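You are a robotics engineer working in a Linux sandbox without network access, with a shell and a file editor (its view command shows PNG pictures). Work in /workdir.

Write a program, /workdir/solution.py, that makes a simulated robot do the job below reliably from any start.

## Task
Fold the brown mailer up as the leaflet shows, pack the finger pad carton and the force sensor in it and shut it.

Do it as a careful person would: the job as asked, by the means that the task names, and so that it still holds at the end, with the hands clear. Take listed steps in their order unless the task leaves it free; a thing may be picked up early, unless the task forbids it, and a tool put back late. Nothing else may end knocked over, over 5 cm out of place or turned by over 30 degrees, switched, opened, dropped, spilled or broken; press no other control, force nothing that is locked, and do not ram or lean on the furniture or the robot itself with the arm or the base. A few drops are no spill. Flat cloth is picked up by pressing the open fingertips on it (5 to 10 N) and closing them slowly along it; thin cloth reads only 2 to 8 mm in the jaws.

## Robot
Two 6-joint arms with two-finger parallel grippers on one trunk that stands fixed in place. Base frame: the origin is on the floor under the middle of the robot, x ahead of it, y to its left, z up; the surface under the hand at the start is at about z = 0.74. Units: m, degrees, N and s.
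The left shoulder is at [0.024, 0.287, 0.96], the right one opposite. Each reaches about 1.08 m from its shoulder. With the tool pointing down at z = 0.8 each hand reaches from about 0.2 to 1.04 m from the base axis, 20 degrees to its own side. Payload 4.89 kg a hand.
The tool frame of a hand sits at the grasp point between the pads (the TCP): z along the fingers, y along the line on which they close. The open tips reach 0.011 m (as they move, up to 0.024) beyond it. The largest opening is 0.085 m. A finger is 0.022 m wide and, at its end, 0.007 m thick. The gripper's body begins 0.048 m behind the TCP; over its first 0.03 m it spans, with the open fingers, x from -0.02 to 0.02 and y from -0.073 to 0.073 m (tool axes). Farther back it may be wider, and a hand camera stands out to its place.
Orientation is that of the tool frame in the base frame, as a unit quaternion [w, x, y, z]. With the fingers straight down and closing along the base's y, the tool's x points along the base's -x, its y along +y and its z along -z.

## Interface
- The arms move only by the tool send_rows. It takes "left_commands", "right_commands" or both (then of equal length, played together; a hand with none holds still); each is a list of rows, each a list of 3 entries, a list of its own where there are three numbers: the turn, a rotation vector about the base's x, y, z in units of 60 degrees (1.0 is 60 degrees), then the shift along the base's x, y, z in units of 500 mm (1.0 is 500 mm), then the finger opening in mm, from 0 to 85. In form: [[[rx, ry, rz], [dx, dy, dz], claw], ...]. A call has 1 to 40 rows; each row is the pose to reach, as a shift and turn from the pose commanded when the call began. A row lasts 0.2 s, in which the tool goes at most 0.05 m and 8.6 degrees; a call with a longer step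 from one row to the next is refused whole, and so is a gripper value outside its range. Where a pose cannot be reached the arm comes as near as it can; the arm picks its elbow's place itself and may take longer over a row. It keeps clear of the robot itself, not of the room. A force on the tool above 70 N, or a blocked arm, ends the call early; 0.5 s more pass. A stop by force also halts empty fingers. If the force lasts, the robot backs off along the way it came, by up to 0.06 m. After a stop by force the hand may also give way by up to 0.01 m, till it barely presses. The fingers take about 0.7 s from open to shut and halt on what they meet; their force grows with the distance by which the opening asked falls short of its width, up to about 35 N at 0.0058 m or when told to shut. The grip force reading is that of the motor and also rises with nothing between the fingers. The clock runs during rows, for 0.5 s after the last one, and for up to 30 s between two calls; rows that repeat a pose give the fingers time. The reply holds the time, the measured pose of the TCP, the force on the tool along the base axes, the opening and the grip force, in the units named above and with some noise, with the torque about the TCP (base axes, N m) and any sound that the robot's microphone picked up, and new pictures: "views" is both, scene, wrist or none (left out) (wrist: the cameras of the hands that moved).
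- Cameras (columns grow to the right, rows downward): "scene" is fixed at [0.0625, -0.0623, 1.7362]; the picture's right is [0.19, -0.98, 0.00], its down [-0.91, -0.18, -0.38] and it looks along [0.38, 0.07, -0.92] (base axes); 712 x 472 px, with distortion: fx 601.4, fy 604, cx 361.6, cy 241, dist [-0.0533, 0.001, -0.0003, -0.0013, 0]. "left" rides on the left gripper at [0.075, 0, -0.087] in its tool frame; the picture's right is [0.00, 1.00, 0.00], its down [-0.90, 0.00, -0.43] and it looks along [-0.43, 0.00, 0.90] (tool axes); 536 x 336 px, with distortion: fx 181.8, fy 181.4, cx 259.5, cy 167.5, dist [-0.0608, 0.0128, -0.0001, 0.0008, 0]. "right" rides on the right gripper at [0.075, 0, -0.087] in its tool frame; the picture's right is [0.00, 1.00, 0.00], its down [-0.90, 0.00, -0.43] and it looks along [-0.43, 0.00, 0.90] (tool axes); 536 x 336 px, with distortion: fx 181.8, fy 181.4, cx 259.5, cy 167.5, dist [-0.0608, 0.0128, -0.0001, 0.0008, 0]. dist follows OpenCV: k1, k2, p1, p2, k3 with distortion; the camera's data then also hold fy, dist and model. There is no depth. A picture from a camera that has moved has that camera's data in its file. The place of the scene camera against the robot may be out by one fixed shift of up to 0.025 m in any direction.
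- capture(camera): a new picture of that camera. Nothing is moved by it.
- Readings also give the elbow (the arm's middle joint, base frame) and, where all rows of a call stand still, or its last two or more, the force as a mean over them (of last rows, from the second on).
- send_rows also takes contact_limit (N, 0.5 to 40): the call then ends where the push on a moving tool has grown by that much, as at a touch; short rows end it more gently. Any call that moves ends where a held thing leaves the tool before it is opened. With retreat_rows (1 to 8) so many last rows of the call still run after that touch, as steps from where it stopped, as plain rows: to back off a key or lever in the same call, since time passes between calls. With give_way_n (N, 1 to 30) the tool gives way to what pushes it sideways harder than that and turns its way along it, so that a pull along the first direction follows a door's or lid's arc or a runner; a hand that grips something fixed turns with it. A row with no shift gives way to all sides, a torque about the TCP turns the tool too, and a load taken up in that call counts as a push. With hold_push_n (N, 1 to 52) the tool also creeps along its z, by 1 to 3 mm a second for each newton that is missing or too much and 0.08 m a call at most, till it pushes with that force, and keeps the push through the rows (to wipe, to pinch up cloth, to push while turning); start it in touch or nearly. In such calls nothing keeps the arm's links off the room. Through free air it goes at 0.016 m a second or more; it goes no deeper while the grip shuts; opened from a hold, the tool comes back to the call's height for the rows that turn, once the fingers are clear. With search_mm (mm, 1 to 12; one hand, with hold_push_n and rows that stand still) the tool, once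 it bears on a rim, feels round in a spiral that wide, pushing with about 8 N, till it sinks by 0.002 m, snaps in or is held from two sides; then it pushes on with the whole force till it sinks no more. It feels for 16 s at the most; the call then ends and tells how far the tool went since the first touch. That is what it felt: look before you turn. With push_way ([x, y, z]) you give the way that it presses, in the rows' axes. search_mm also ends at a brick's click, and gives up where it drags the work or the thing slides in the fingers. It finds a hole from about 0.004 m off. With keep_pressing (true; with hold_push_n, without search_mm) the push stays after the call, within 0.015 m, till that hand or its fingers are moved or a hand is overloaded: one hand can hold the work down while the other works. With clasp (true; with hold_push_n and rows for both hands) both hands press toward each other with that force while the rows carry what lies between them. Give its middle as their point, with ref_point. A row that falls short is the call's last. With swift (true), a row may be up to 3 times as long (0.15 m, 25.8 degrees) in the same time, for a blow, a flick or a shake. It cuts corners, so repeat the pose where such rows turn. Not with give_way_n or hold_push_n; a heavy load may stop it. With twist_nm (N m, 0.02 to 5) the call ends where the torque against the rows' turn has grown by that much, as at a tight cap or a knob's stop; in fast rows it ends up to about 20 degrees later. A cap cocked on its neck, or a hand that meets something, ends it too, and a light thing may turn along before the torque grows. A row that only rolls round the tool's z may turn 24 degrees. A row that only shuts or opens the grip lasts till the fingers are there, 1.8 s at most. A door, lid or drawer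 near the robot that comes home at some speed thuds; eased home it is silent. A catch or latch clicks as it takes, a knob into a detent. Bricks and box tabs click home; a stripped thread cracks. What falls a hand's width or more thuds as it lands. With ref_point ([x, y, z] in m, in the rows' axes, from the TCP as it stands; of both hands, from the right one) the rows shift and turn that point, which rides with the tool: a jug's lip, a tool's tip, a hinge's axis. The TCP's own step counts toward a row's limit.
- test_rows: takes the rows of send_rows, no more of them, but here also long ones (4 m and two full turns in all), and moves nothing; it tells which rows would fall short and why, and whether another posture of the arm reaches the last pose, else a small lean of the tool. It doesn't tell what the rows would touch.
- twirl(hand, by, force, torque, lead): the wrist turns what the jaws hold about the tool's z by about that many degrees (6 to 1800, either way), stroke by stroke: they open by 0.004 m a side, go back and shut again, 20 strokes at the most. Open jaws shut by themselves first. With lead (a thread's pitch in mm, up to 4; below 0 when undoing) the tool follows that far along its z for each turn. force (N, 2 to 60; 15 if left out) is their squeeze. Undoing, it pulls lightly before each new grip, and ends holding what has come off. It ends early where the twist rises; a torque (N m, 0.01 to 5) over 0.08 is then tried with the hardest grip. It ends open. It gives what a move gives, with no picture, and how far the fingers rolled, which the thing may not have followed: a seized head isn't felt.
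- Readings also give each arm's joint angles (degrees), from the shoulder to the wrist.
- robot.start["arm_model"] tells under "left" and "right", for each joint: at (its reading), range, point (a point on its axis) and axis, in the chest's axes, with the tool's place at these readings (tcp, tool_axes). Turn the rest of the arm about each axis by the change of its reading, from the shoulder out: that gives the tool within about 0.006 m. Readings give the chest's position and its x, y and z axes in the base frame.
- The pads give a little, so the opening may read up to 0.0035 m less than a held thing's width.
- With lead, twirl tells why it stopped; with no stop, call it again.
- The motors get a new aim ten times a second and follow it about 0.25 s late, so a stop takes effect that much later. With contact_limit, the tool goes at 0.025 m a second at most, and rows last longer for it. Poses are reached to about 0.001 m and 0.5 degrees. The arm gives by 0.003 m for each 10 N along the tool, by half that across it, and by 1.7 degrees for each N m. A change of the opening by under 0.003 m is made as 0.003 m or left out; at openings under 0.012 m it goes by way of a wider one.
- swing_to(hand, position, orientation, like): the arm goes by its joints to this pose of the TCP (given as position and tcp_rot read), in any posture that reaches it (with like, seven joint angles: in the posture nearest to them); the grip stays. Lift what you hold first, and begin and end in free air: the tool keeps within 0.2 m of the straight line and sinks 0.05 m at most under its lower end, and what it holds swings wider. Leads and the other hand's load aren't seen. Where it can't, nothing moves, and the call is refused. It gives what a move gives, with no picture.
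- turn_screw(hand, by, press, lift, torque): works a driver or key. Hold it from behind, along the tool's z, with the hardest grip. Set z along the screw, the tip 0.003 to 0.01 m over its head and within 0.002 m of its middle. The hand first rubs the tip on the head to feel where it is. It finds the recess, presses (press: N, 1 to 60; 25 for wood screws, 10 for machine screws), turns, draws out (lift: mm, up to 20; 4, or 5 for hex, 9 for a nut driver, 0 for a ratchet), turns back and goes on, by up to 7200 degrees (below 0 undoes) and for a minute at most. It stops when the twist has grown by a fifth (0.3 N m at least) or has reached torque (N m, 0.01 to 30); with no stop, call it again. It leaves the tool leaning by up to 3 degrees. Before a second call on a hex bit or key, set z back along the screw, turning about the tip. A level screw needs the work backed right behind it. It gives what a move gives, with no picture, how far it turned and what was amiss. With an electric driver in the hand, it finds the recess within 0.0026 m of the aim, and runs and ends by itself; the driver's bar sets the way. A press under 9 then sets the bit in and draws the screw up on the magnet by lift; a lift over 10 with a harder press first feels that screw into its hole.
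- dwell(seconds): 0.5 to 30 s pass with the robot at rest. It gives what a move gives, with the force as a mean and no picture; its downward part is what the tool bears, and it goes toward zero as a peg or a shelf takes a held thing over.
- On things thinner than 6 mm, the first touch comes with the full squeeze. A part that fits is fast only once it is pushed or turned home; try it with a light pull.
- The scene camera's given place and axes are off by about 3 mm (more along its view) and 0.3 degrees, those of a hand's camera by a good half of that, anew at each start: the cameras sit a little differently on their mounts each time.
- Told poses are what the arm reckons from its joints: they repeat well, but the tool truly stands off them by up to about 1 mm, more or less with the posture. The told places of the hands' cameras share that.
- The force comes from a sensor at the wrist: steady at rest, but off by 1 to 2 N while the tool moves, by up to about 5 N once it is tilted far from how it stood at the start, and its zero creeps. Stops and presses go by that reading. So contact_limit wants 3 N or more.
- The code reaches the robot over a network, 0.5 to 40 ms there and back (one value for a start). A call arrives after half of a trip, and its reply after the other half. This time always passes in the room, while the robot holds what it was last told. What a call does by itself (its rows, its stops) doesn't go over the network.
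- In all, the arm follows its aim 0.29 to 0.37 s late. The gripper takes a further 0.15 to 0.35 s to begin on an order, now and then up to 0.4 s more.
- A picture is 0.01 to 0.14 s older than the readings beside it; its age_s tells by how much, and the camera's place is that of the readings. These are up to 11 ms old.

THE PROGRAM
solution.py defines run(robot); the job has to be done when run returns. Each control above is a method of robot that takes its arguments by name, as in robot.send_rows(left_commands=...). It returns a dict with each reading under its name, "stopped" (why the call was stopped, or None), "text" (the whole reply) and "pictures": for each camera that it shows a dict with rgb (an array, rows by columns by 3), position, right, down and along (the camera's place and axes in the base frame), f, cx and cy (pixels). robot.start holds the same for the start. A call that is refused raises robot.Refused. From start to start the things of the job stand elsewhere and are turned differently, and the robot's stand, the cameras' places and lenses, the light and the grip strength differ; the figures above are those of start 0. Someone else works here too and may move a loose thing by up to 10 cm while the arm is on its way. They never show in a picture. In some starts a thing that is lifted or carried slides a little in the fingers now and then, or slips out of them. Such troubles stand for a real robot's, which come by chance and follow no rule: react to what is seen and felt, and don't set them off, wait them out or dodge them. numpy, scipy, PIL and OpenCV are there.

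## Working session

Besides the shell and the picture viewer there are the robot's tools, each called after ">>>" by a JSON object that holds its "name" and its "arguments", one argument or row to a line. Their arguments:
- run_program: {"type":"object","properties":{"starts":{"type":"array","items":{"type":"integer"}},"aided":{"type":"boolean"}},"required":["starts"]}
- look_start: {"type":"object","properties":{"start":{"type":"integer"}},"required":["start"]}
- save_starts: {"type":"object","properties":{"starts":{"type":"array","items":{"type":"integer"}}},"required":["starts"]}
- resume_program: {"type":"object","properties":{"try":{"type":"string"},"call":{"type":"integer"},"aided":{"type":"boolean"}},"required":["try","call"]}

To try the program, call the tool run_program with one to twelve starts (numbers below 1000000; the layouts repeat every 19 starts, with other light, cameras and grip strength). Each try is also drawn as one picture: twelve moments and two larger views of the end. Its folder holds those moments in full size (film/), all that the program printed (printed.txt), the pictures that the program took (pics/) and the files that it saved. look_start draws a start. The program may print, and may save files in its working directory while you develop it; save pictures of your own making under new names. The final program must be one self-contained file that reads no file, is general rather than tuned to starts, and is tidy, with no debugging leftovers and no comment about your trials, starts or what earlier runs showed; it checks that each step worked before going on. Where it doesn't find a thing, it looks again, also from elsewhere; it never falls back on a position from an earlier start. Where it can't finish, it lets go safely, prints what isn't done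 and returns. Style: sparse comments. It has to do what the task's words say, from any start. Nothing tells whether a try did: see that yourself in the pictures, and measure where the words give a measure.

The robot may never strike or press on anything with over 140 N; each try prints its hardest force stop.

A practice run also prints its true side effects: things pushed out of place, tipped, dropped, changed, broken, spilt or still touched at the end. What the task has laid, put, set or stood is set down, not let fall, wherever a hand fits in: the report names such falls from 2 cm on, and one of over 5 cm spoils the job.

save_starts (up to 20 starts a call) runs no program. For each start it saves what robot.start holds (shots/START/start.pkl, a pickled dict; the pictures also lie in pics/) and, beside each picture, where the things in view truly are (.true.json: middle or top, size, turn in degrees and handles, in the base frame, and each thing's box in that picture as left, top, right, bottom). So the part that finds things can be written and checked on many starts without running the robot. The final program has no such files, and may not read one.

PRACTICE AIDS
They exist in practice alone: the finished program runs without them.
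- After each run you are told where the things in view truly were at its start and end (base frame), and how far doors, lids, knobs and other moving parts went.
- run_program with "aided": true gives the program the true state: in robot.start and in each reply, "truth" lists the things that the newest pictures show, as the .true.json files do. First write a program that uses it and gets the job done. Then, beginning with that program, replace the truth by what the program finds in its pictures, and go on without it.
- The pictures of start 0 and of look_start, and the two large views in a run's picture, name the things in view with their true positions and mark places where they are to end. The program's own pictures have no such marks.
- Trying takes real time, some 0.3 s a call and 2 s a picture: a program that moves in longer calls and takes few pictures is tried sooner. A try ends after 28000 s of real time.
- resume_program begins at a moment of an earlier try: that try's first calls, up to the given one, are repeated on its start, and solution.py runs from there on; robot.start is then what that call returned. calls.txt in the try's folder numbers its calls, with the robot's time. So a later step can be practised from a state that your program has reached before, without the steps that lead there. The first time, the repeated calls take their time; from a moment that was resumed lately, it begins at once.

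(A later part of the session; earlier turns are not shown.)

```bash
cd /workdir && cat src/f_job.py src/h_run.py
```

```text
# ---------------------------------------------------------------- the job

Item = namedtuple('Item', 'find width x lean')
ITEMS = {'force sensor': Item(find_sensor, 45, 46, 20), 'finger pad carton': Item(find_carton, 70, 34, 14)}
HAND_CAMERA_ERROR = [.3] * 3 + [2.5] * 3
SCENE_CAMERA_ERROR = [.5] * 3 + [20] * 3
GENTLE = {'contact_limit': 20}
GRIP_X = 219


class Station:
    """What is known of the table, the mailer and the items, and how it is kept up to date."""

    def __init__(self, robot):
        self.robot = robot
        self.arms = Arms(robot)
        self.fixes = {camera: np.zeros(6) for camera in ('scene', *HANDS)}
        self.shape = None
        self.edge = None
        self.free_table = None
        self.items = {}
        self.loose = {}

    def world(self, point):
        return vec(self.shape['x'], self.shape['y'], TABLE) + turn(Z, self.shape['yaw']) @ point

    def local(self, point):
        return turn(Z, -self.shape['yaw']) @ (point - self.world(np.zeros(3)))

    def at(self, R, point, opening=0):
        """The aim that puts the middle of the fingertips at a point; R and point in the mailer's frame."""
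        return Aim(self.world(point - R[:, 2] * tip_length(opening)), turn(Z, self.shape['yaw']) @ R, opening)

    def angle(self, crease):
        return (self.shape or {}).get(crease, 0)

    def views(self, *cameras):
        return [View(self.robot.capture(camera=camera)['pictures'][camera], self.fixes[camera])
                for camera in cameras or self.fixes]

    def lookout(self, hand, x, y, height, camera=(-1, 0), lean=0):
        """A pose to look from, in the base frame."""
        return Aim(vec(x, y, TABLE + height), tool(lean, (0, -SIDE[hand]), camera), OPEN)

    def survey(self):
        """Finds the blank, the table's edge and the items, and calibrates the cameras on the blank."""
        views = [View(self.robot.start['pictures'][camera], fix) for camera, fix in self.fixes.items()]
        for x, spread in ((400, 450), (550, 200), (350, 250), (500, 400)):
            shape, match = find_blank(views)
            if match > .5 and self.calibrate(shape):
                return
            self.arms.move({hand: [self.lookout(hand, x, -SIDE[hand] * spread, 300), STILL] for hand in HANDS})
            views = self.views()
        raise Stuck('the flat mailer was not found')

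    def calibrate(self, shape):
        x, y = footprint(shape['x'], shape['y'], shape['yaw']).mean(0)
        x, views = np.clip(x, 400, 540), []
        for spread, height, side in ((210, 150, (0, 1)), (140, 150, (0, -1)), (330, 260, (-1, 0))):
            self.arms.move({hand: [self.lookout(hand, x, y - g * spread, height, (side[0], g * side[1]),
                                                20 * abs(side[0])), STILL] for hand, g in SIDE.items()})
            views += self.views(*HANDS)
        views += self.views('scene')
        errors = [(fix, SCENE_CAMERA_ERROR if camera == 'scene' else HAND_CAMERA_ERROR)
                  for camera, fix in self.fixes.items()]
        for fix in self.fixes.values():
            fix[:] = 0
        anywhere = {'x': 30, 'y': 30, 'yaw': 5}
        shape = fit(views[:-1], find_blank(views[:-1])[0], anywhere, reaches=(20, 12, 8, 5))[0]
        self.shape, agree, _ = fit(views, shape, anywhere, errors, reaches=(20, 12, 8, 5, 3, 2, 2))
        edges = [edge for edge in (find_edge(view, self.shape) for view in views[-3:]) if edge]
        if agree < .6 or not edges:
            return False
        self.edge = float(np.median(edges))
        self.free_table = np.max([view.plan(view.pale, (0, -800), (900, 1600), 0, 10) for view in views], 0)
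        for name in ITEMS:
            self.seek(name, views)
        return True

    def seek(self, name, views=None):
        """Searches the whole table for an item, from further places if need be."""
        for x, spread in ((400, 450), (550, 300), (380, 200), (None, None)):
            pose, clear = ITEMS[name].find(views or self.views(), vec(self.edge - 10, -700), (540, 1400))
            if clear > 1.2:
                self.items[name] = pose
                return
            if x:
                self.arms.move({hand: [self.lookout(hand, x, -g * spread, 300), STILL] for hand, g in SIDE.items()})
                views = None
        raise Stuck(f'the {name} was not found')

    def look(self, *cameras, folded=None):
        """Updates the mailer's place and its loose creases; folded maps creases to the angles they may have."""
        views = self.views(*cameras)
        free = {'x': 15, 'y': 15, 'yaw': 5, **self.loose}
        shape = self.shape
        for wide in (False, True):
            for key, span in (('x', 120), ('y', 120), ('yaw', 45)) * 3 * wide:
                shape = scan(views, shape, key, shape[key] + np.linspace(-span, span, 31))
            for crease, angles in (folded or {}).items():
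                shape = scan(views, shape, crease, angles)
                free[crease] = 10
            found, agree, doubt = fit(views, shape, free)
            if agree > .5 and max(doubt['x'], doubt['y']) < 1.5:
                self.shape = found
                return views
        if cameras:
            return self.look(folded=folded)
        raise Stuck('the mailer was not seen where it should be')

    def rest(self, *hands):
        """Takes hands to their places beside the mailer, from where they see it."""
        self.arms.move({hand: [self.at(tool(25, (SIDE[hand], 0)), vec(SIDE[hand] * 240, -10, 175)), STILL]
                        for hand in hands or HANDS})


class Handler(Station):
    """Moves the items and the flat blank about the table."""

    def hand_for(self, name):
        leftmost = max(self.items, key=lambda other: self.items[other][1])
        return 'left' if name == leftmost else 'right'

    # Items

    def place_of(self, name):
        return self.local(vec(*self.items[name][:2], TABLE))[:2]

    def is_in_box(self, name):
        return (np.abs(self.place_of(name)) < (WALL_X, WALL_Y)).all()

    def is_by_box(self, name):
        return self.angle('left inner wall') and (np.abs(self.place_of(name)) < (175, 90)).all()

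    def item_aim(self, pose, height, opening, width):
        R = turn(Z, pose[2]) @ tool(8, (0, -1))
        return Aim(vec(*pose[:2], TABLE + height) - R[:, 2] * tip_length(width), R, opening)

    def pick(self, name, hand):
        """Takes an item from the table, the carton by its ends; gives the pose at which it was gripped."""
        find, width = ITEMS[name][:2]
        opening = min(width + 25, OPEN)
        height = 110
        for _ in range(8):
            if self.is_by_box(name):
                raise Stuck(f'the {name} lies too near the box to be gripped')
            x, y, yaw = self.items[name]
            pose = vec(x, y, wrap(yaw + 90, 180) - 90 if find is find_carton else -90)
            self.arms.go(hand, self.item_aim(pose, height, opening, width), STILL)
            seen, clear = find(self.views(hand), pose[:2] - 130, (260, 260))
            if clear < 1.2:
                self.arms.lift(hand, 260)
                self.seek(name)
                height = 110
                continue
            self.items[name] = seen
            if np.linalg.norm(seen[:2] - pose[:2]) > 12:
                continue
            if height > 40:
                height = 40
                continue
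            pose = vec(*seen[:2], pose[2] + (wrap(seen[2] - pose[2], 180) if find is find_carton else 0))
            self.arms.go(hand, self.item_aim(pose, 26, opening, width))
            if not self.arms.touch(hand, self.item_aim(pose, 5, opening, width), force=6):
                if self.arms.grip(hand, width - 8, width - 4.5, width + 2.5):
                    return pose
                self.arms.go(hand, Aim(opening=opening))
            self.arms.lift(hand, 110)
            height = 110
        raise Stuck(f'the {name} could not be picked up')

    def park(self, name, hand, keep_out):
        """Sets an item down at the nearest clear spot on its hand's side."""
        width = ITEMS[name].width
        x, y = np.meshgrid(np.arange(0, 900, 10), np.arange(-800, 800, 10), indexing='ij')
        clear = cv2.erode(cv2.morphologyEx(self.free_table, cv2.MORPH_CLOSE, np.ones((3, 3))), np.ones((9, 9))) > .5
        near = np.hypot(x - self.items[name][0], y - self.items[name][1]) < 90
        usable = (clear | near) & (x > max(self.edge + 70, 330)) & (x < self.goal()[0] + 190) & (SIDE[hand] * y < 0)
        spots = np.column_stack([x[usable], y[usable]])
        others = [pose[:2] for other, pose in self.items.items() if other != name]
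        spots = spots[(gap(spots, keep_out) > width * .6 + 35) & (gap(spots, others) > 130)]
        if not len(spots):
            raise Stuck(f'there is no room to put the {name} aside')
        pose = self.pick(name, hand)
        spot = vec(*spots[gap(spots, [pose[:2]]).argmin()], -90)
        with suppress(Slipped):
            self.arms.go(hand, *(self.item_aim(p, 18, None, width) for p in (pose, spot)), step=20)
            self.arms.touch(hand, self.item_aim(spot, 4, None, width))
        self.arms.go(hand, Aim(opening=min(width + 20, OPEN)), STILL)
        self.arms.lift(hand, 130)
        pose, clear = ITEMS[name].find(self.views(hand), self.arms.tip(hand)[:2] - 130, (260, 260))
        self.items[name] = pose
        self.arms.lift(hand, 230)
        if clear < 1.2:
            self.seek(name)

    # Laying the blank square in front of the robot

    def goal(self):
        return vec(max(420, self.edge + 100), 0, -90)

    def drag_path(self):
        """Poses of the blank on its way to the goal; it leaves the leaflet's side first."""
        change = vec(*(self.shape[key] for key in ('x', 'y', 'yaw'))) - self.goal()
        change[2] = wrap(change[2])
        return [self.goal() + change * (max(0, 1 - t / .35), 1 - t, 1 - t) for t in np.linspace(0, 1, 21)]

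    def clear_the_way(self):
        for _ in range(10):
            path = self.drag_path()
            spots = [(g * x, y) for g in (-1, 1) for x in (GRIP_X, 235) for y in (-55, 55)]
            work = [(g * x, y) for g in (-1, 1) for x in (250, 280) for y in (-30, 0, 30)]
            work += [(-x, y) for x in (100, 130, 160) for y in (200, 230, 260)]
            keep_out = np.vstack([footprint(*pose) for pose in path] +
                                 [spots @ turn(Z, pose[2])[:2, :2].T + pose[:2] for pose in path] +
                                 [work @ turn(Z, path[-1][2])[:2, :2].T + path[-1][:2]])
            in_the_way = [name for name, pose in self.items.items()
                          if gap([pose[:2]], keep_out)[0] < ITEMS[name].width * .6 + 15]
            if not in_the_way:
                return
            self.park(in_the_way[0], self.hand_for(in_the_way[0]), keep_out)
        raise Stuck('the items stay in the way of the blank')

    def pinch(self, hand):
        """Takes the end of an inner wall by its side edges; tells whether it is held.

        One finger comes down beside the wall and pushes it, so that the other is sure to clear it.
        """
        g = SIDE[hand]
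        upright = tool(camera=(-g, 0))

        def finger_at(y, z, roll=4.5, x=GRIP_X + 9):
            R = turn(X, -roll) @ upright
            return self.at(R, vec(g * x, y, z) - turn(X, -roll) @ Y * OPEN / 2, OPEN)

        for height in (130, 45):
            before = self.world(g * GRIP_X * X)
            self.arms.go(hand, finger_at(46, height), STILL)
            self.look(hand, 'scene')
            if np.linalg.norm(self.world(g * GRIP_X * X) - before) > 20:
                return False
        self.arms.go(hand, finger_at(46, 22), step=15)
        if self.arms.touch(hand, finger_at(46, 6), force=5):
            return False
        floor = 0
        if self.arms.touch(hand, finger_at(46, -3), step=2):
            floor = self.local(self.arms.tip(hand))[2] - sin(4.5) * OPEN / 2
        if floor > 2.4:
            return False
        z = floor + 1
        self.arms.go(hand, finger_at(46, z), finger_at(39.5, z), finger_at(39.2, z, 0), finger_at(38.5, z, 0), STILL,
                     finger_at(39.5, z, 0), finger_at(39.5, z, 0, GRIP_X), STILL, step=2, swing=1.5)
        return self.arms.grip(hand, 78, 81.5, 84.5)

    def held_aim(self, hand, pose, height=0):
        """Where the hand has to be for the blank in it to lie at pose."""
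        point, axes, _ = self.arms.aim[hand]
        return Aim(vec(*pose[:2], TABLE + height) + turn(Z, pose[2]) @ self.local(point),
                   turn(Z, pose[2] - self.shape['yaw']) @ axes)

    def lay_out(self):
        """Drags the blank to the goal; the left hand ends holding it by the left inner wall."""
        for _ in range(15):
            self.clear_the_way()
            hand = 'right' if wrap(self.shape['yaw'] + 90) > 30 else 'left'
            away = OTHER[hand]
            self.arms.move({hand: [Aim(opening=OPEN)], away: [self.lookout(away, 430, -SIDE[away] * 470, 260, lean=25)]})
            if self.pinch(hand):
                self.look(hand, 'scene')
                self.drag(hand, self.drag_path())
                off = self.drag_path()[0] - self.goal()
                if 'left' in self.arms.gripped and (np.abs(off) < (8, 15, 3)).all():
                    return
            self.arms.go(hand, Aim(opening=OPEN), STILL)
            self.arms.lift(hand, 200)
        raise Stuck('the blank could not be laid square')

    def drag(self, hand, path):
        """Slides the gripped mailer through a list of poses, as far as the grip lasts."""
        aims = [self.held_aim(hand, pose, 1) for pose in path]
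        with suppress(Slipped):
            self.arms.go(hand, *aims, step=15, swing=3)
        reached = gap([aim.point for aim in aims], [self.arms.aim[hand].point]).argmin()
        self.shape.update(zip(('x', 'y', 'yaw'), path[reached]))
        self.look()


def gap(points, others):
    """The distance from each point to the nearest of the others."""
    return cKDTree(others).query(points)[0]


def run(robot):
    job = Job(robot)
    steps = [('find the mailer and the items', job.survey),
             ('fold the front wall', job.fold_front),
             ('fold the back wall', job.fold_back),
             *((f'fold the {side} ears', job.fold_ears, side) for side in ('left', 'right')),
             *((f'roll the {side} side wall', job.roll_side, side) for side in ('right', 'left')),
             *((f'pack the {name}', job.pack, name) for name in ITEMS),
             ('fold the tuck flap', job.fold_tuck),
             *((f'fold the {side} wing', job.fold_wing, side) for side in ('left', 'right')),
             ('shut the lid', job.shut_lid)]
    for k, (_, *step) in enumerate(steps):
        try:
            job.attempt(*step)
        except Stuck as trouble:
            with suppress(Stuck):
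                job.let_go()
            print(f'Stopped because {trouble}. Not done: {", ".join(step[0] for step in steps[k:])}.')
            return
    print('The mailer is folded, packed and shut.')
```

```bash
cd /workdir && cat src/g_fold.py
```

```text
class Job(Handler):
    """The folds in the leaflet's order. Card springs back, so most creases are overfolded and held a while."""

    def behind(self, R, pivot, flat, inward, r, angle):
        """Shut fingertips on the outside of a flap, r from its crease; flat and inward hold at angle 0."""
        normal = inward * cos(angle) - flat * sin(angle)
        point = pivot + r * (flat * cos(angle) + inward * sin(angle))
        return self.at(R, point - normal * (HALF_CARD + tip_reach(R, normal)))

    def expect(self, crease, low, high=180):
        if not low <= self.angle(crease) <= high:
            raise Stuck(f'the {crease} stands at {self.angle(crease):.0f} degrees')

    def press_at(self, hand, R, x, y, z, force, opening=0):
        """Comes down on a spot and keeps pressing on it."""
        self.arms.go(hand, self.at(R, vec(x, y, z + 25), opening))
        self.arms.go(hand, self.at(R, vec(x, y, z + 3 + tip_reach(R, Z)), opening), **GENTLE)
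        self.arms.press(hand, force, 2.6, keep_pressing=True)
        if abs(self.local(self.arms.tip(hand))[2] - z) > 9:
            raise Stuck('the fingers did not bear on the card')

    # The front wall, which then serves as a handle

    def wall_aim(self, hand, angle, opening=0, r=36, rise=0, swing=22):
        g = SIDE[hand]
        R = turn(X, 90 - angle) @ turn(Y, g * swing) @ tool(camera=(g, 0))
        aim = self.at(R, vec(g * 28, -WALL_Y - r * cos(angle), HALF_CARD + r * sin(angle) + rise))
        return aim._replace(opening=opening)

    def grip_card(self, hand, most=6):
        if not self.arms.grip(hand, 0, 1, most):
            raise Stuck(f'the {hand} hand missed the card')

    def grip_front(self, hand, swing=22):
        angle = self.angle('front wall')
        self.arms.go(hand, *(self.wall_aim(hand, angle, 35, r, swing=swing) for r in (120, 75)))
        self.arms.go(hand, self.wall_aim(hand, angle, 35, swing=swing), **GENTLE)
        self.grip_card(hand)

    def hold_front(self, hand):
        self.grip_front(hand)
        self.arms.go(hand, self.wall_aim(hand, 88), STILL)

    def free_front(self, hand, angle, swing=22):
        self.arms.go(hand, self.wall_aim(hand, angle, swing=swing), STILL, Aim(opening=35), STILL,
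                     self.wall_aim(hand, angle, 35, 120, swing=swing), step=25)
        self.shape['front wall'] = angle

    def bring_back(self):
        """Slides the mailer to its place by the front wall if it has strayed."""
        for _ in range(4):
            if self.angle('front wall') < 35 or (np.abs(self.drag_path()[0] - self.goal()) < (15, 30, 6)).all():
                return
            hand = 'left' if wrap(self.shape['yaw'] + 90) < -25 else 'right'
            self.rest()
            self.grip_front(hand)
            self.drag(hand, self.drag_path()[::4])
            self.free_front(hand, self.angle('front wall'))
            self.rest()
            self.look()

    def fork_front(self):
        """The left hand lifts the blank so that the right one can get a finger under the front wall."""
        arms = self.arms
        self.lay_out()
        held = arms.aim['left'].point

        def fork(angle, opening):
            return self.wall_aim('right', angle, opening, 43, swing=0)

        def shifted_fork(*shift):
            aim = fork(45, 60)
            return aim._replace(point=aim.point + turn(Z, self.shape['yaw']) @ shift)

        arms.go('right', shifted_fork(100, -30, 170), shifted_fork(60, -50, 110))
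        arms.go('left', Aim(held + 80 * Z), step=15)
        arms.go('right', shifted_fork(0, -50, 10))
        arms.go('right', shifted_fork(0, 0, 5), **GENTLE)
        arms.gripped.clear()
        arms.go('left', Aim(held + 15 * Z), step=15)
        arms.go('right', *(fork(45, opening) for opening in (45, 30, 15)))
        self.grip_card('right', 14)
        arms.go('left', Aim(held), STILL, Aim(opening=OPEN), STILL, step=15)
        arms.lift('left', 100)
        self.rest('left')
        arms.go('right', *(fork(a, 0) for a in (*range(50, 116, 5), *range(110, 59, -10))), STILL, Aim(opening=35),
                STILL, self.wall_aim('right', 60, 35, 100, swing=0))
        self.loose['front wall'] = 5
        self.look(folded={'front wall': range(0, 100, 5)})

    def fold_front(self):
        if self.angle('front wall') < 35:
            self.fork_front()
            self.expect('front wall', 35)
        self.grip_front('right', swing=0)
        start = self.angle('front wall')
        self.arms.go('right', *(self.wall_aim('right', a, swing=0) for a in np.linspace(start, 140, 18)))
        self.arms.wait(6)
        self.arms.go('right', *(self.wall_aim('right', a, swing=0) for a in np.linspace(135, 88, 7)))
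        self.free_front('right', 82, swing=0)
        self.rest('right')
        self.look(folded={'front wall': range(0, 100, 5)})
        self.expect('front wall', 72)

    # The back wall, raised by the lid with the left fingers as a bar

    def bar_aim(self, angle, x=-55, slack=0):
        R = tool(np.interp(angle, [85, 130], [62, 30]), (-1, 0), (1, 0))
        normal = vec(0, -sin(angle), cos(angle))
        return self.behind(R, vec(x, WALL_Y, HALF_CARD) - normal * (slack + 30 * max(-R[:, 2] @ normal, 0)),
                           Y, Z, np.interp(angle, [30, 90], [189, 180]), angle)

    def sweep_bar(self, start, peak, seconds, end):
        self.arms.go('left', *(self.bar_aim(a) for a in np.arange(start, peak, 4)), self.bar_aim(peak))
        self.arms.wait(seconds)
        self.arms.go('left', *(self.bar_aim(a) for a in np.arange(peak, end, -7)), self.bar_aim(end))

    def raise_back(self):
        """The right hand tips the blank up to let the bar under the tuck flap, then holds the base down."""
        arms, bar, rest = self.arms, tool(62, (-1, 0), (1, 0)), self.angle('front wall')

        def tipped(by):
            return self.wall_aim('right', rest - by, rise=.7 * by, swing=0)

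        arms.go('left', self.at(bar, vec(-200, 200, 120)))
        self.grip_front('right', swing=0)
        arms.go('right', *map(tipped, range(5, 36, 5)))
        arms.go('left', self.at(bar, vec(-110, 237, 30)))
        arms.go('left', self.at(bar, vec(-90, 237, 15)), self.at(bar, vec(-55, 237, 15)), **GENTLE)
        arms.go('right', *map(tipped, range(30, 4, -5)), STILL, Aim(opening=30), STILL,
                self.wall_aim('right', rest - 5, 30, 90, swing=0))
        arms.go('right', self.at(tool(12, (.5, -1)), vec(35, 0, 110)))
        self.press_at('right', tool(12, (.5, -1)), 35, 0, 3, 20)
        self.sweep_bar(14, 94, 4, 45)
        arms.lift('right', 130)
        self.rest('right')
        self.shape['back wall'] = 48
        self.look('right', 'scene')

    def fold_back(self):
        self.loose.update({'back wall': 5, 'lid': 2, 'tuck': 2})
        if self.angle('back wall') < 30:
            self.raise_back()
        else:
            self.arms.go('left', *(self.bar_aim(self.angle('back wall') - 10, x, 10) for x in (-200, -55)))
        R = tool(20, (1, 0), (1, 0))
        self.arms.go('right', self.at(R, vec(190, 0, 120), 56))
        self.press_at('right', R, 162, 0, 3, 35, 56)
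        self.sweep_bar(self.angle('back wall'), 147, 6, 70)
        self.arms.go('left', self.bar_aim(70, -170, 6), self.at(tool(45, (-1, 0), (1, 0)), vec(-220, 40, 200)))
        self.arms.lift('right', 130)
        self.rest()
        self.look(folded={'back wall': range(0, 100, 4)})
        self.expect('back wall', 70)

    # The ears

    def fold_ear(self, hand, end):
        g, e = SIDE[hand], -1 if end == 'front' else 1
        skew, lean, offset = (.22, 48, .7) if end == 'front' else (-.1, 58, 3)
        bar = tool(lean, (g, skew), (-g, -skew))

        def push(angle):
            return self.behind(bar, vec(g * 89.7, e * (WALL_Y + offset), 22), g * X, -e * Y, 30, angle)

        self.arms.go(hand, *(self.at(bar, vec(g * x, e * y, z))
                             for x, y, z in ((170, 0, 100), (156, 40, 30), (150, 72, 26))), push(-30))
        self.arms.go(hand, *map(push, range(-15, 162, 8)), **GENTLE)
        self.arms.wait(5)
        self.arms.go(hand, *map(push, range(150, 69, -16)), self.at(bar, vec(g * 150, e * 15, 35)))
        self.shape[f'{hand} {end} ear'] = 85

    def fold_ears(self, hand):
        self.hold_front(OTHER[hand])
        self.shape['front wall'] = 88
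        ends = ['front', 'back']
        for _ in range(3):
            for end in ends:
                self.fold_ear(hand, end)
            self.arms.lift(hand, 110)
            views = self.look(hand, 'scene')
            ends = [end for end in ('front', 'back') if not self.is_folded(views, f'{hand} {end} ear')]
            if not ends:
                break
        self.free_front(OTHER[hand], 84)
        self.rest()
        self.look()
        if ends:
            raise Stuck(f'the {hand} {ends[0]} ear still stands out')

    def is_folded(self, views, ear):
        return scan(views, self.shape, ear, (85, 20, 0))[ear] == 85

    # The side walls, rolled over the ears

    def roll_side(self, hand):
        """The holder lifts the mailer to let the other hand under the side flap, which that hand then rolls in."""
        arms, g, holder = self.arms, SIDE[hand], OTHER[hand]
        rest, clicks = self.angle('front wall'), arms.clicks

        def leant(lean):
            return turn(X, np.interp(lean, [35, 48], [8, 0])) @ tool(lean, (g, 0))

        def tips(x, z, lean=0, opening=0):
            return self.at(leant(lean), vec(g * x, 0, z), opening)

        def astride(inner, outer, z):
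            return tips((inner + outer) / 2, z, 0, outer - inner)

        def raising(angle):
            return self.behind(leant(np.interp(angle, [50, 90], [48, 35])), vec(g * WALL_X, 0, HALF_CARD), g * X, Z,
                               np.interp(angle, [14, 60], [115, 105]), angle)

        def rolling(angle):
            return self.behind(leant(np.interp(angle, [0, 80], [35, 0])), vec(g * (WALL_X - angle / 40), 0, LID_Z),
                               Z, -g * X, 42, angle)

        arms.go(hand, tips(260, 70, 54), tips(250, 11, 54))
        self.grip_front(holder)
        arms.go(holder, self.wall_aim(holder, rest, rise=50), step=15)
        arms.go(hand, tips(211, 11, 54), **GENTLE)
        arms.go(holder, self.wall_aim(holder, rest, rise=10), self.wall_aim(holder, 88), step=15)
        arms.go(hand, tips(205, 20, 52), tips(200, 32, 50), tips(194, 44, 48), tips(186, 57, 48),
                *map(raising, range(38, 91, 6)), **GENTLE)
        arms.go(hand, *map(rolling, range(0, 89, 8)), **GENTLE)
        arms.go(hand, *(astride(49, 49 + opening, 69) for opening in (15, 30, 45, 60)))
        arms.go(hand, astride(49, 109, 60), astride(50, 107, 50), astride(53, 106, 40), astride(58, 103, 32),
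                astride(64, 100, 26), step=5)
        for inner, outer in ((72, 97), (78, 96)):
            arms.go(hand, astride(inner, outer, 26), STILL, STILL)
        for _ in range(4):
            for inner, outer in ((83, 96), (86.5, 93.5)):
                arms.go(hand, astride(inner, outer, 26), STILL, STILL)
            arms.touch(hand, astride(86.5, 93.5, 7), force=38)
            arms.go(hand, Aim(opening=20), STILL, STILL, astride(78, 98, 26))
            if arms.clicks > clicks:
                break
        arms.go(hand, tips(90, 30, 0, 30), STILL, tips(90, 85, 0, 30))
        for crease in ('outer wall', 'wall top', 'inner wall'):
            self.shape[f'{hand} {crease}'] = 90
        if self.angle('back wall') < 85:
            self.push_upright(hand)
        arms.go(hand, tips(88, 85, 10))
        arms.go(hand, tips(88, 72, 10), **GENTLE)
        arms.press(hand, 20, 2.4)
        arms.lift(hand, 130)
        self.free_front(holder, 88)
        self.rest()
        self.look(folded={f'{hand} outer wall': range(0, 91, 5)})
        self.expect(f'{hand} outer wall', 85)
        self.loose.pop('front wall', None)
        self.shape['front wall'] = 89

    def push_upright(self, hand):
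        """Stands the back wall up, so that its ear slips down under the wall top."""
        g = SIDE[hand]
        bar = tool(62, (g, .35), (-g, -.35))

        def push(angle, x=75):
            return self.behind(bar, vec(g * x, WALL_Y, HALF_CARD), Y, Z, 42, angle)

        way = [self.at(tool(20, (g, 0)), vec(g * 170, -5, 120)), self.at(bar, vec(g * 200, 60, 100)),
               self.at(bar, vec(g * 170, 90, 45)), push(58, 120), push(58)]
        self.arms.go(hand, *way)
        self.arms.go(hand, *map(push, range(64, 93, 4)), STILL, STILL, contact_limit=30)
        self.arms.go(hand, *way[::-1])
        self.shape['back wall'] = 88

    # Packing

    def put_in(self, name, hand, x):
        """The hand leans in the box to keep its knuckles off the side wall."""
        arms, g, width = self.arms, SIDE[hand], ITEMS[name].width
        level = tool(8, (0, -1))
        leant = turn(Y, -g * ITEMS[name].lean) @ level

        def carry(R, x, y, z):
            return self.at(R, vec(g * x, y, z), width)._replace(opening=None)

        pose = self.pick(name, hand)
        out, back = self.place_of(name) * (g, 1)
        way = [carry(level, max(out, 235), back, 20), carry(level, 235, -10, 20)] if back > 10 else []
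        arms.go(hand, self.item_aim(pose, 20, None, width), *way, carry(level, 215, -10, 20))
        self.look()
        arms.go(hand, carry(level, 185, -10, 90), carry(leant, x, 3, 92))
        arms.go(hand, carry(leant, x, 3, 28), **GENTLE)
        arms.touch(hand, carry(leant, x, 3, 5))
        point, axes, _ = arms.aim[hand]
        arms.go(hand, Aim(opening=width + 7), STILL, Aim(point - 100 * axes[:, 2]), step=25)
        self.items[name] = self.world(g * x * X)

    def slide(self, hand, start, end):
        """Moves a thing that the open hand cannot reach round, by a fingertip on its top."""
        R = tool(8, (0, -1))
        self.arms.go(hand, self.at(R, vec(start[0], -10, 130)), self.at(R, vec(*start, 80)))
        self.arms.touch(hand, self.at(R, vec(*start, ITEM_HEIGHT - 3)))
        self.arms.press(hand, 6, 1)
        self.arms.go(hand, Aim(self.arms.aim[hand].point + turn(Z, self.shape['yaw']) @ (*(end - start), 0)), STILL,
                     step=4, hold_push_n=6, push_way=[0, 0, -1])
        self.arms.lift(hand, 130)

    def pack(self, name):
        hand = self.hand_for(name)
        spot = vec(SIDE[hand] * ITEMS[name].x, 3)
        moved = False
        for _ in range(5):
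            views = self.views(hand)
            self.rest(hand)
            views += self.look()
            pose, clear = ITEMS[name].find(views, self.world(0 * X)[:2] - 100, (200, 200), 2 * HALF_CARD)
            if clear > 1.2:
                self.items[name] = pose
            elif moved or self.is_in_box(name):
                self.seek(name)
                self.rest()
            place = self.place_of(name)
            if (np.abs(place - spot) < 9).all():
                return
            moved = True
            if self.is_in_box(name):
                self.slide(hand, place, spot)
            elif self.is_by_box(name):
                self.slide(hand, place, vec(np.sign(place[0]) * 210, place[1]))
            else:
                self.put_in(name, hand, abs(spot[0]))
        raise Stuck(f'the {name} does not lie in its place in the box')

    # The lid

    def fold_tuck(self):
        arms, side, R = self.arms, tool(76, (-1, 0), (1, 0)), tool(14, (1, -.6))

        def hold(x, z):
            return self.at(side, vec(-x, WALL_Y, z), 36)

        def push(angle):
            return self.behind(R, vec(-35, WALL_Y, LID_Z + LID_DEPTH), Z, -Y, 38, angle)

        arms.go('left', self.at(tool(45, (-1, 0), (1, 0)), vec(-200, WALL_Y, 150), 36), hold(160, 105))
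        arms.go('left', hold(100, 87), hold(70, 78), contact_limit=10)
        self.grip_card('left')
        arms.go('right', self.at(R, vec(150, 40, 240)), self.at(R, vec(-35, 78, 240)), push(-25))
        arms.go('right', *map(push, np.linspace(-15, 100, 16)), **GENTLE)
        arms.go('right', *map(push, np.linspace(90, 35, 7)), self.at(R, vec(150, 40, 230)))
        arms.go('left', Aim(opening=36), STILL, hold(165, 105),
                self.at(tool(45, (-1, 0), (1, 0)), vec(-200, WALL_Y, 150), 36), step=25)
        self.rest()
        self.look(folded={'tuck': range(0, 100, 5)})
        self.expect('tuck', 30)

    def pin(self, hand):
        """Holds the box down by the top of a side wall."""
        g = SIDE[hand]
        R = tool(12, (g, -.5), (g, 0))
        self.arms.go(hand, self.at(tool(20, (g, 0)), vec(g * 190, -10, 140)), self.at(R, vec(g * 150, -8, 120)))
        self.press_at(hand, R, g * 100, -8, LID_Z + HALF_CARD, 30)

    def unpin(self, hand):
        self.arms.lift(hand, 130)
        self.arms.go(hand, self.at(tool(20, (SIDE[hand], 0)), vec(SIDE[hand] * 200, 0, 150)))

    def fold_wing(self, hand):
        """One finger pushes the wing round while the other stays behind the lid."""
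        g, wing = SIDE[hand], f'{hand} wing'
        R = tool(68, (g, 0), (-g, 0))

        def pads(x, front, rear, z=106):
            return self.at(R, vec(g * x, (front + rear) / 2, z), rear - front)

        def push(angle):
            r = np.interp(angle, [20, 70], [45, 36])
            x = 82 + r * cos(angle) + HALF_CARD * sin(angle) + 4 * min(1, angle / 90)
            front = WALL_Y - r * sin(angle) + HALF_CARD * cos(angle) + np.interp(angle, [83, 97], [7, 0])
            return pads(x, front, max(front, 49) if angle > 40 else front)

        self.pin(OTHER[hand])
        self.arms.go(hand, pads(175, 72, 72, 130), pads(127, 72, 72))
        self.arms.go(hand, *map(push, np.linspace(0, 160, 24)), **GENTLE)
        self.arms.wait(5)
        self.arms.go(hand, *map(push, np.linspace(150, 85, 7)), pads(140, 8, 52, 125), pads(190, 8, 52, 150))
        self.unpin(OTHER[hand])
        self.rest()
        self.loose[wing] = 5
        self.look(folded={wing: range(0, 120, 5)})
        self.expect(wing, 80)

    def shut_lid(self):
        """The open fingers sit astride the crease of the tuck flap and steer it in behind the front wall."""
        arms, R, opening = self.arms, tool(5, (1, 0), (1, 0)), 46

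        def astride(angle, *shift):
            bend = np.interp(angle, [0, 30, 55, 68, 80], [100, 108, 118, 118, 100])
            lid, tuck = np.tan(np.radians([angle, 180 - angle - bend]))
            room = opening - (angle > 20) * HALF_CARD * (1 / cos(angle) + 1 / abs(cos(angle + bend)))
            drop = room / (lid + tuck)
            point = vec(0, WALL_Y - LID_DEPTH * sin(angle) + drop * lid + HALF_CARD / cos(angle) - opening / 2,
                        LID_Z + LID_DEPTH * cos(angle) - drop)
            return self.at(R, point + (shift or 0), opening)

        def on_lid(angle, r):
            return self.at(R, vec(0, WALL_Y - r * sin(angle) - opening / 2, LID_Z + r * cos(angle) + HALF_CARD), opening)

        self.pin('left')
        arms.go('right', self.at(tool(20, (1, 0)), vec(190, 15, 210), opening), self.at(R, vec(150, 25, 215), opening),
                astride(0, 0, 10, 60))
        arms.go('right', astride(0, 0, 6, 0), **GENTLE)
        arms.go('right', *map(astride, range(0, 49, 4)), **GENTLE)
        arms.go('right', *map(astride, range(50, 73, 2)), **GENTLE)
        arms.go('right', *(on_lid(*p) for p in ((74, 52), (76, 62), (78, 70), (82, 74), (87, 76))), **GENTLE)
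        for force in (6, 12):
            arms.press('right', force, 2.4)
        arms.wait(5)
        arms.lift('right', 170)
        self.unpin('left')
        self.rest()
        self.shape.update({'tuck': 88, 'lid': 90})
        self.look(folded={'lid': range(0, 96, 3)})
        self.expect('lid', 86)

    # Keeping going

    def let_go(self):
        for hand in sorted(HANDS, key=self.arms.gripped.__contains__):
            self.arms.withdraw(hand)
        if self.shape:
            self.rest()

    def attempt(self, step, *arguments):
        """Does a step; after trouble it lets go, looks again and repeats it."""
        for tries_left in range(4, -1, -1):
            try:
                self.bring_back()
                return step(*arguments)
            except Stuck:
                if not tries_left or not self.shape:
                    raise
                self.let_go()
                self.look(folded={crease: range(0, 96, 5) for crease in self.loose})
```

```bash
cd /workdir && cat src/b_model.py dev/log.py dev/sum.sh dev/lg.sh dev/mkres.py dev/x.py dev/ed.py; cat src/build.sh
```

```text
# ---------------------------------------------------------------- the mailer

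HALF_CARD = 1.5
WALL_Y = 46.4
WALL_X = 93.3
LID_Z = 64.4
LID_DEPTH = 89.8


def make_panels():
    """name -> (parent, point on the crease, axis of the crease, outline when flat)"""
    def rect(x0, x1, y0, y1):
        return np.array([(x0, y0), (x1, y0), (x1, y1), (x0, y1)])

    ear = np.array([(89.7, 49), (129, 49), (132.8, 53), (132.8, 92), (106, 107.2), (89.7, 107.2)])
    wing = np.array([(82, 111), (95, 113.5), (110, 122), (125, 137), (136.3, 150), (136.3, 173), (82, 192.5)])
    tuck = np.array([(-78, 199.1), (78, 199.1), (78, 236), (71.5, 249.5), (58, 255.5),
                     (-58, 255.5), (-71.5, 249.5), (-78, 236)])
    inner = np.array([(163.1, -43.8), (224.2, -40.9), (224.2, 40.9), (163.1, 43.8)])
    panels = {
        'base': (None, None, None, rect(-WALL_X, WALL_X, -WALL_Y, WALL_Y)),
        'front wall': ('base', -WALL_Y * Y, -X, rect(-90, 90, -109.6, -WALL_Y)),
        'back wall': ('base', WALL_Y * Y, X, rect(-90, 90, WALL_Y, 109.3)),
        'lid': ('back wall', 109.3 * Y, X, rect(-82.5, 82.5, 109.3, 199.1)),
        'tuck': ('lid', 199.1 * Y, X, tuck),
    }
    for side, g in SIDE.items():
        for name, parent, x, outline in (
                ('front ear', 'front wall', 89.7, ear * (1, -1)),
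                ('back ear', 'back wall', 89.7, ear),
                ('wing', 'lid', 82, wing),
                ('outer wall', 'base', WALL_X, rect(WALL_X, 156.3, -48, 48)),
                ('wall top', side + ' outer wall', 156.3, rect(156.3, 163.1, -44, 44)),
                ('inner wall', side + ' wall top', 163.1, inner)):
            panels[f'{side} {name}'] = (parent, g * x * X, -g * Y, outline * (g, 1))
    return panels


def along_outline(outline, spacing):
    """Points along a polygon, with the direction of the edge at each."""
    points, ways = [], []
    for a, b in zip(outline, np.roll(outline, -1, 0)):
        length = np.linalg.norm(b - a)
        n = max(1, int(length / spacing))
        points += [(*(a + (b - a) * (k + .5) / n), 0) for k in range(n)]
        ways += [(*((b - a) / length), 0)] * n
    return np.array(points), np.array(ways)


PANELS = make_panels()
RIMS = {name: along_outline(panel[3], 5) for name, panel in PANELS.items()}
SLABS = {name: np.array([(x, y, z) for x, y in panel[3] for z in (-HALF_CARD, HALF_CARD)])
         for name, panel in PANELS.items()}
RIM_POINTS, RIM_WAYS = (np.vstack(part) for part in zip(*RIMS.values()))
RIM_PANEL = np.concatenate([[k] * len(rim[0]) for k, rim in enumerate(RIMS.values())])


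def place(shape):
    """Axes and origin of each panel; shape holds x, y, yaw and the angles of the creases."""
    R = turn(Z, shape['yaw']) @ spin((shape.get('roll', 0), shape.get('pitch', 0), 0))
    placed = {'base': (R, vec(shape['x'], shape['y'], TABLE + HALF_CARD + shape.get('z', 0)))}
    for name, (parent, pivot, axis, _) in PANELS.items():
        if parent:
            R, t = placed[parent]
            fold = spin(axis * shape.get(name, 0))
            placed[name] = (R @ fold, t + R @ (pivot - fold @ pivot))
    return placed


def to_world(placed, panel, points):
    """World places of points given on the flat blank, each on the panel with that index."""
    R, t = (np.array(part) for part in zip(*placed.values()))
    return np.einsum('nij,nj->ni', R[panel], points) + t[panel]


def footprint(x, y, yaw):
    return RIM_POINTS[:, :2] @ turn(Z, yaw)[:2, :2].T + (x, y)




# ---- dev logging
import json as _json, time as _time, traceback as _tb
np.set_printoptions(precision=1, suppress=True, linewidth=200)
_PV = {'front wall': (0, -46.4), 'back wall': (0, 46.4), 'left outer wall': (-93.3, 0), 'right outer wall': (93.3, 0), 'lid': (0, 109.3), 'tuck flap': (0, 199.1), 'left wall top': (-156.3, 0), 'right wall top': (156.3, 0), 'left inner wall': (-163.1, 0), 'right inner wall': (163.1, 0)}
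def _short(k): return ''.join(w[0] for w in k.split())
def _true_pose(T):
    m = T['brown mailer']; P, Q = [(0, 0)], [m['centre'][:2]]
    for k, t in T.items():
        n = k.replace('brown mailer ', '')
        if n in _PV and t['pivot'][2] < .7435: P.append(_PV[n]); Q.append(t['pivot'][:2])
    P = np.array(P, float); Q = np.array(Q) * 1000; a, b = P - P.mean(0), Q - Q.mean(0)
    yaw = np.degrees(np.arctan2((a[:, 0] * b[:, 1] - a[:, 1] * b[:, 0]).sum(), (a * b).sum())) if len(P) > 1 else m['yaw']
    yaw = m['yaw'] + np.clip(wrap(yaw - m['yaw']), -.5, .5)
    return vec(*(Q.mean(0) - turn(Z, yaw)[:2, :2] @ P.mean(0)), yaw)
class _Spy:
    def __init__(s, robot):
        s.r = robot; s.start = robot.start; s.Refused = robot.Refused; s.n = 0; s.T = {}; s.t = 0; s.out = open('log.txt', 'w'); s.seen = set()
    def log(s, *a): s.out.write(f'[{s.n} {s.t:.0f}s] ' + ' '.join(map(str, a)) + '\n'); s.out.flush()
    def call(s, name, **k):
        s.n += 1; r = getattr(s.r, name)(**k); s.t = r.get('t', s.t)
        if name == 'capture':
            for t in r.get('truth', []): s.T[t['name']] = t
        else:
            s.T = {}
            import inspect
            fr = [f for f in inspect.stack() if isinstance(f.frame.f_locals.get('self'), Station) and f.function != '_w']
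            hs = [h for h in HANDS if h + '_commands' in k]; J = s.job
            s.log('   ', fr[0].function if fr else '', fr[0].lineno if fr else '', name[:1], len(k[hs[0] + '_commands']) if hs else '', *[f"{h[0]} {J.local(vec(*r[h + '_position']) * 1000 + Rotation.from_quat(np.roll(r[h + '_tcp_rot'], -1)).as_matrix()[:, 2] * tip_length(r[h + '_opening'] * 1000)) if J.shape else ''} o{r[h + '_opening'] * 1000:.1f} F{vec(*r[h + '_contact_force'])}" for h in HANDS],
                  (r['stopped'] or '')[:90], *[l[:160] for l in r['text'].split('\n') if l.startswith('heard') or 'out of reach' in l])
            key = re.sub(r'[\d.]+', '', r['stopped'] or '')
            if key not in s.seen: s.seen.add(key); s.log('TEXT', r['text'][:400].replace('\n', ' | '))
        return r
    def capture(s, **k): return s.call('capture', **k)
    def send_rows(s, **k): return s.call('send_rows', **k)
    def dwell(s, **k): return s.call('dwell', **k)
_FITS = []
_fit = fit
def fit(*a, **k):
    r = _fit(*a, **k); _FITS.append(r); return r
def _state(J):
    return dict(n=J.robot.n, shape=J.shape and {k: float(v) for k, v in J.shape.items()}, fixes={k: v.tolist() for k, v in J.fixes.items()}, edge=J.edge, items={k: v.tolist() for k, v in J.items.items()}, loose=J.loose, opening={h: float(a.opening) for h, a in J.arms.aim.items()}, aim={h: [a.point.tolist(), a.axes.tolist()] for h, a in J.arms.aim.items()})
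def _report(J, name):
    S = J.robot; T = S.T; sh = J.shape; txt = ''
    if sh:
        txt = f"{vec(sh['x'], sh['y'], sh['yaw'])} " + ' '.join(f'{_short(k)}={v:.1f}' for k, v in sh.items() if k not in ('x', 'y', 'yaw'))
        if _FITS: txt += f" agree {_FITS[-1][1]:.2f} doubt {vec(*_FITS[-1][2].values())} fits {len(_FITS)}"
        if 'brown mailer' in T:
            e = vec(sh['x'], sh['y'], sh['yaw']) - _true_pose(T); e[2] = wrap(e[2]); m = T['brown mailer']
            txt += f" | ERR {e} z{m['centre'][2] * 1000 - 741.5:.0f} t{m['tilt']} " + ' '.join(f"{_short(k[13:])}={t['now']}" for k, t in sorted(T.items()) if 'now' in t and abs(t['now']) > 1.5)
    _FITS.clear(); S.log(name, txt)
def _spy_on(name, after=None):
    cls = next(c for c in Job.__mro__ if name in c.__dict__); f = getattr(cls, name)
    def _w(J, *a, **k):
        S = J.robot; brief = ' '.join(x for x in a if isinstance(x, str))
        if name != 'look':
            S.log('>', name, brief); open('states.txt', 'a').write(_json.dumps(dict(step=f'{name} {brief}', **_state(J))) + '\n')
        try: r = f(J, *a, **k)
        except Stuck as e:
            _report(J, f'STUCK {name}: {e}'); print(f'[{S.n}] STUCK', name, brief, str(e)[:100]); raise
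        if name in ('look', 'calibrate'): _report(J, name + ' ' + brief)
        if after: after(J, r, *a)
        return r
    setattr(cls, name, _w)
def _items(J, r, *a):
    T = J.robot.T; J.robot.log('items', *[f"{_short(n)} {p} " + (f"err {p[:2] - vec(*T[n]['centre'][:2]) * 1000}" if n in T else '') for n, p in J.items.items()], 'edge', J.edge)
for _n in ('look', 'pinch', 'lay_out', 'pick', 'fold_front', 'fold_back', 'raise_back', 'fold_ears', 'fold_ear', 'roll_side', 'pack', 'fold_tuck', 'fold_wing', 'shut_lid', 'hold_front', 'push_upright', 'slide', 'put_in'):
    if hasattr(Job, _n): _spy_on(_n)
_isf = Job.is_folded
def _isf2(J, views, ear):
    J.robot.log('ear', ear, vec(*(overlap(views, {**J.shape, ear: a}) - overlap(views, {**J.shape, ear: 85}) for a in (20, 0))).round()); return _isf(J, views, ear)
Job.is_folded = _isf2
for _n in ('seek', 'park'): _spy_on(_n, _items)
_spy_on('calibrate', lambda J, r, *a: J.robot.log('fixes', *[np.array2string(v, precision=2) for v in J.fixes.values()], r))
for _n, (_f, *_wd) in list(ITEMS.items()):
    def _g(views, corner, size, floor=0, _f=_f, _n=_n):
        p, c = _f(views, corner, size, floor); T = _SPY.T
        _SPY.log('find', _short(_n), p, f'{c:.1f}', f"err {p[:2] - vec(*T[_n]['centre'][:2]) * 1000} yaw {T[_n]['yaw']} tilt {T[_n]['tilt']} z {T[_n]['centre'][2]}" if _n in T else ''); return p, c
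    globals()[_f.__name__] = _g; ITEMS[_n] = Item(_g, *_wd)
_init = Station.__init__
def _new(J, robot):
    global _SPY
    _SPY = _Spy(robot); _SPY.job = J; _init(J, _SPY)
Station.__init__ = _new
def _restore(J, st):
    J.shape = st['shape']; J.edge = st['edge']; J.loose = st['loose']; J.items = {k: vec(*v) for k, v in st['items'].items()}; J.robot.n = st['n']
    J.free_table = np.ones((90, 160), np.float32)
    for k, v in st['fixes'].items(): J.fixes[k][:] = v
    for h, o in st['opening'].items(): J.arms.aim[h] = Aim(vec(*st['aim'][h][0]), np.array(st['aim'][h][1]), o)
#!/bin/bash
# sum.sh RUN : last look + stucks of each start
for d in /workdir/runs/$1_start*; do echo "== $(basename $d) $(tail -1 $d/printed.txt | cut -c1-150)"; grep STUCK $d/log.txt | awk '!s[$1]++' | sed 's/ \[ *[-0-9].*//' | cut -c1-150 | head -${N:-8}; grep -E "^\[[0-9]+ [0-9]+s\] look" $d/log.txt | tail -1 | sed 's/^\(\[[0-9]* [0-9]*s\]\).*| ERR/\1 ERR/' | cut -c1-${W:-220}; done
#!/bin/bash
# lg.sh run_start from to [grep]
awk -v a=$2 -v b=$3 '{n=substr($1,2)+0; if(n>=a&&n<=b)print}' /workdir/runs/$1/log.txt | grep -v TEXT | grep -E "${4:-.}" | sed 's/  */ /g; s/\[ /[/g; s/ \]/]/g; s/stopped in row/STOP/' | cut -c1-${W:-200}
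"mkres.py run call body.py -> builds solution.py that restores the last state saved at or before call"
import sys, json, subprocess
run, call, body = sys.argv[1], int(sys.argv[2]), sys.argv[3]
st = [s for s in map(json.loads, open(f'/workdir/runs/{run}/states.txt')) if s['n'] <= call][-1]
exact = st['n'] == call; st['n'] = call; print(st['step'], exact)
open('/workdir/dev/_res.py', 'w').write(f"_ST = {st!r}\ndef _resume(robot, **opening):\n    J = Job(robot); _restore(J, _ST)\n    for h in HANDS:\n        if not {exact}: J.arms.aim[h] = Aim(*J.arms.pose(h), opening.get(h, 0 if J.arms.opening(h) < 5 else J.arms.opening(h)))\n    return J\n")
subprocess.run(['/workdir/src/build.sh', 'dev/log.py', 'dev/_res.py', body])
def run(robot):
    J = _resume(robot)
    try:
        J.arms.aim['right'] = J.arms.aim['right']._replace(opening=62)
        J.arms.go('right', J.at(tool(8, (0, -1)), vec(145, -10, 92), 70)._replace(opening=None)); J.arms.go('right', Aim(opening=85), STILL, STILL)
        J.rest(); J.items['force sensor'] = J.world(-46 * X)
        J.slide('left', vec(-46, 3), vec(-15, -12))
        J.attempt(J.pack, 'force sensor')
        J.attempt(J.pack, 'finger pad carton')
    except Stuck as e: print('stuck', e)
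def sub(p, *pairs):
    s=open(p).read()
    for a,b in pairs:
        assert s.count(a)==1,(p,a,s.count(a)); s=s.replace(a,b)
    open(p,'w').write(s)
def between(p, a, b, new):
    s=open(p).read(); i=s.index(a); j=s.index(b,i) if b else len(s); open(p,'w').write(s[:i]+new+s[j:])
#!/bin/bash
cd /workdir; cat src/[a-z]_*.py "$@" > solution.py; python3 -m py_compile solution.py && wc -l solution.py
```

```bash
cd /workdir && dev/sum.sh 044 | cut -c1-260
```

```text
== 044_start0 Stopped because out of reach. Not done: pack the force sensor, pack the finger pad carton, fold the tuck flap, fold the left wing, fold the right wing
[206 432s] STUCK pick: out of reach
[219 442s] STUCK pick: out of reach
[232 451s] STUCK pick: out of reach
[245 460s] STUCK pick: out of reach
[258 470s] STUCK pick: out of reach
[255 466s] ERR [-0.5 -1.5 -0.2] z-0 t0 bw=89.3 fw=89.0 liw=85.1 low=89.6 lwt=94.2 riw=85.2 row=89.6 rwt=94.1
== 044_start1 Stopped because the left outer wall stands at -1 degrees. Not done: roll the left side wall, pack the force sensor, pack the finger pad carton, fold t
[88 126s] STUCK fold_front: the right hand lost its grip
[294 555s] STUCK roll_side: the left outer wall stands at 48 degrees
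[337 626s] STUCK roll_side: the left outer wall stands at -1 degrees
[380 696s] STUCK roll_side: the left outer wall stands at -2 degrees
[423 767s] STUCK roll_side: the left outer wall stands at -1 degrees
[466 838s] STUCK roll_side: the left outer wall stands at -1 degrees
[466 838s] ERR [ 0.6 -1.1 -0.2] z-0 t0 lbe=79.4 lfe=79.3 liw=52.5 low=13.1 lwt=35.1 riw=98.8 row=89.6 rwt=80.4
== 044_start14 The mailer is folded, packed and shut.
[337 673s] ERR [-0.8 -1.  -0.1] z-0 t0 bw=91.2 fw=89.2 liw=85.3 llw=91.7 low=89.6 lwt=94.0 l=91.5 riw=92.2 rlw=91.6 row=89.6 rwt=87.1 tf=88.1
== 044_start2 The mailer is folded, packed and shut.
[229 460s] STUCK put_in: the left hand lost its grip
[245 470s] STUCK pick: the force sensor lies too near the box to be gripped
[372 695s] ERR [0.8 0.9 0.2] z-0 t0 bw=91.2 fw=89.2 liw=87.3 llw=91.9 low=89.6 lwt=92.1 l=91.5 riw=85.7 rlw=92.3 row=89.6 rwt=93.6 tf=88.1
== 044_start7 The mailer is folded, packed and shut.
[294 622s] ERR [-1.1  0.   0.1] z-0 t0 bw=91.2 fw=89.2 liw=85.0 llw=92.5 low=89.6 lwt=94.4 l=91.5 riw=96.3 rlw=92.4 row=89.6 rwt=83.0 tf=88.1
== 044_start8 Stopped because stopped in row 9 (right hand): the force on the tool changed by as much as was asked; the commanded pose now lies on the row's line, a
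[345 658s] STUCK shut_lid: stopped in row 9 (right hand): the force on the tool changed by as much as was asked; the commanded pose now lies on the ro
[371 704s] STUCK shut_lid: stopped in row 9 (right hand): the force on the tool changed by as much as was asked; the commanded pose now lies on the ro
[397 750s] STUCK shut_lid: stopped in row 9 (right hand): the force on the tool changed by as much as was asked; the commanded pose now lies on the ro
[423 796s] STUCK shut_lid: stopped in row 9 (right hand): the force on the tool changed by as much as was asked; the commanded pose now lies on the ro
[450 843s] STUCK shut_lid: stopped in row 9 (right hand): the force on the tool changed by as much as was asked; the commanded pose now lies on the ro
[443 823s] ERR [-0.4 -0.4 -0.2] z-0 t0 bw=90.2 fw=89.5 lfe=89.4 liw=86.0 llw=92.3 low=89.6 lwt=93.4 riw=97.0 rlw=89.4 row=89.6 rwt=82.3 tf=34.9
```

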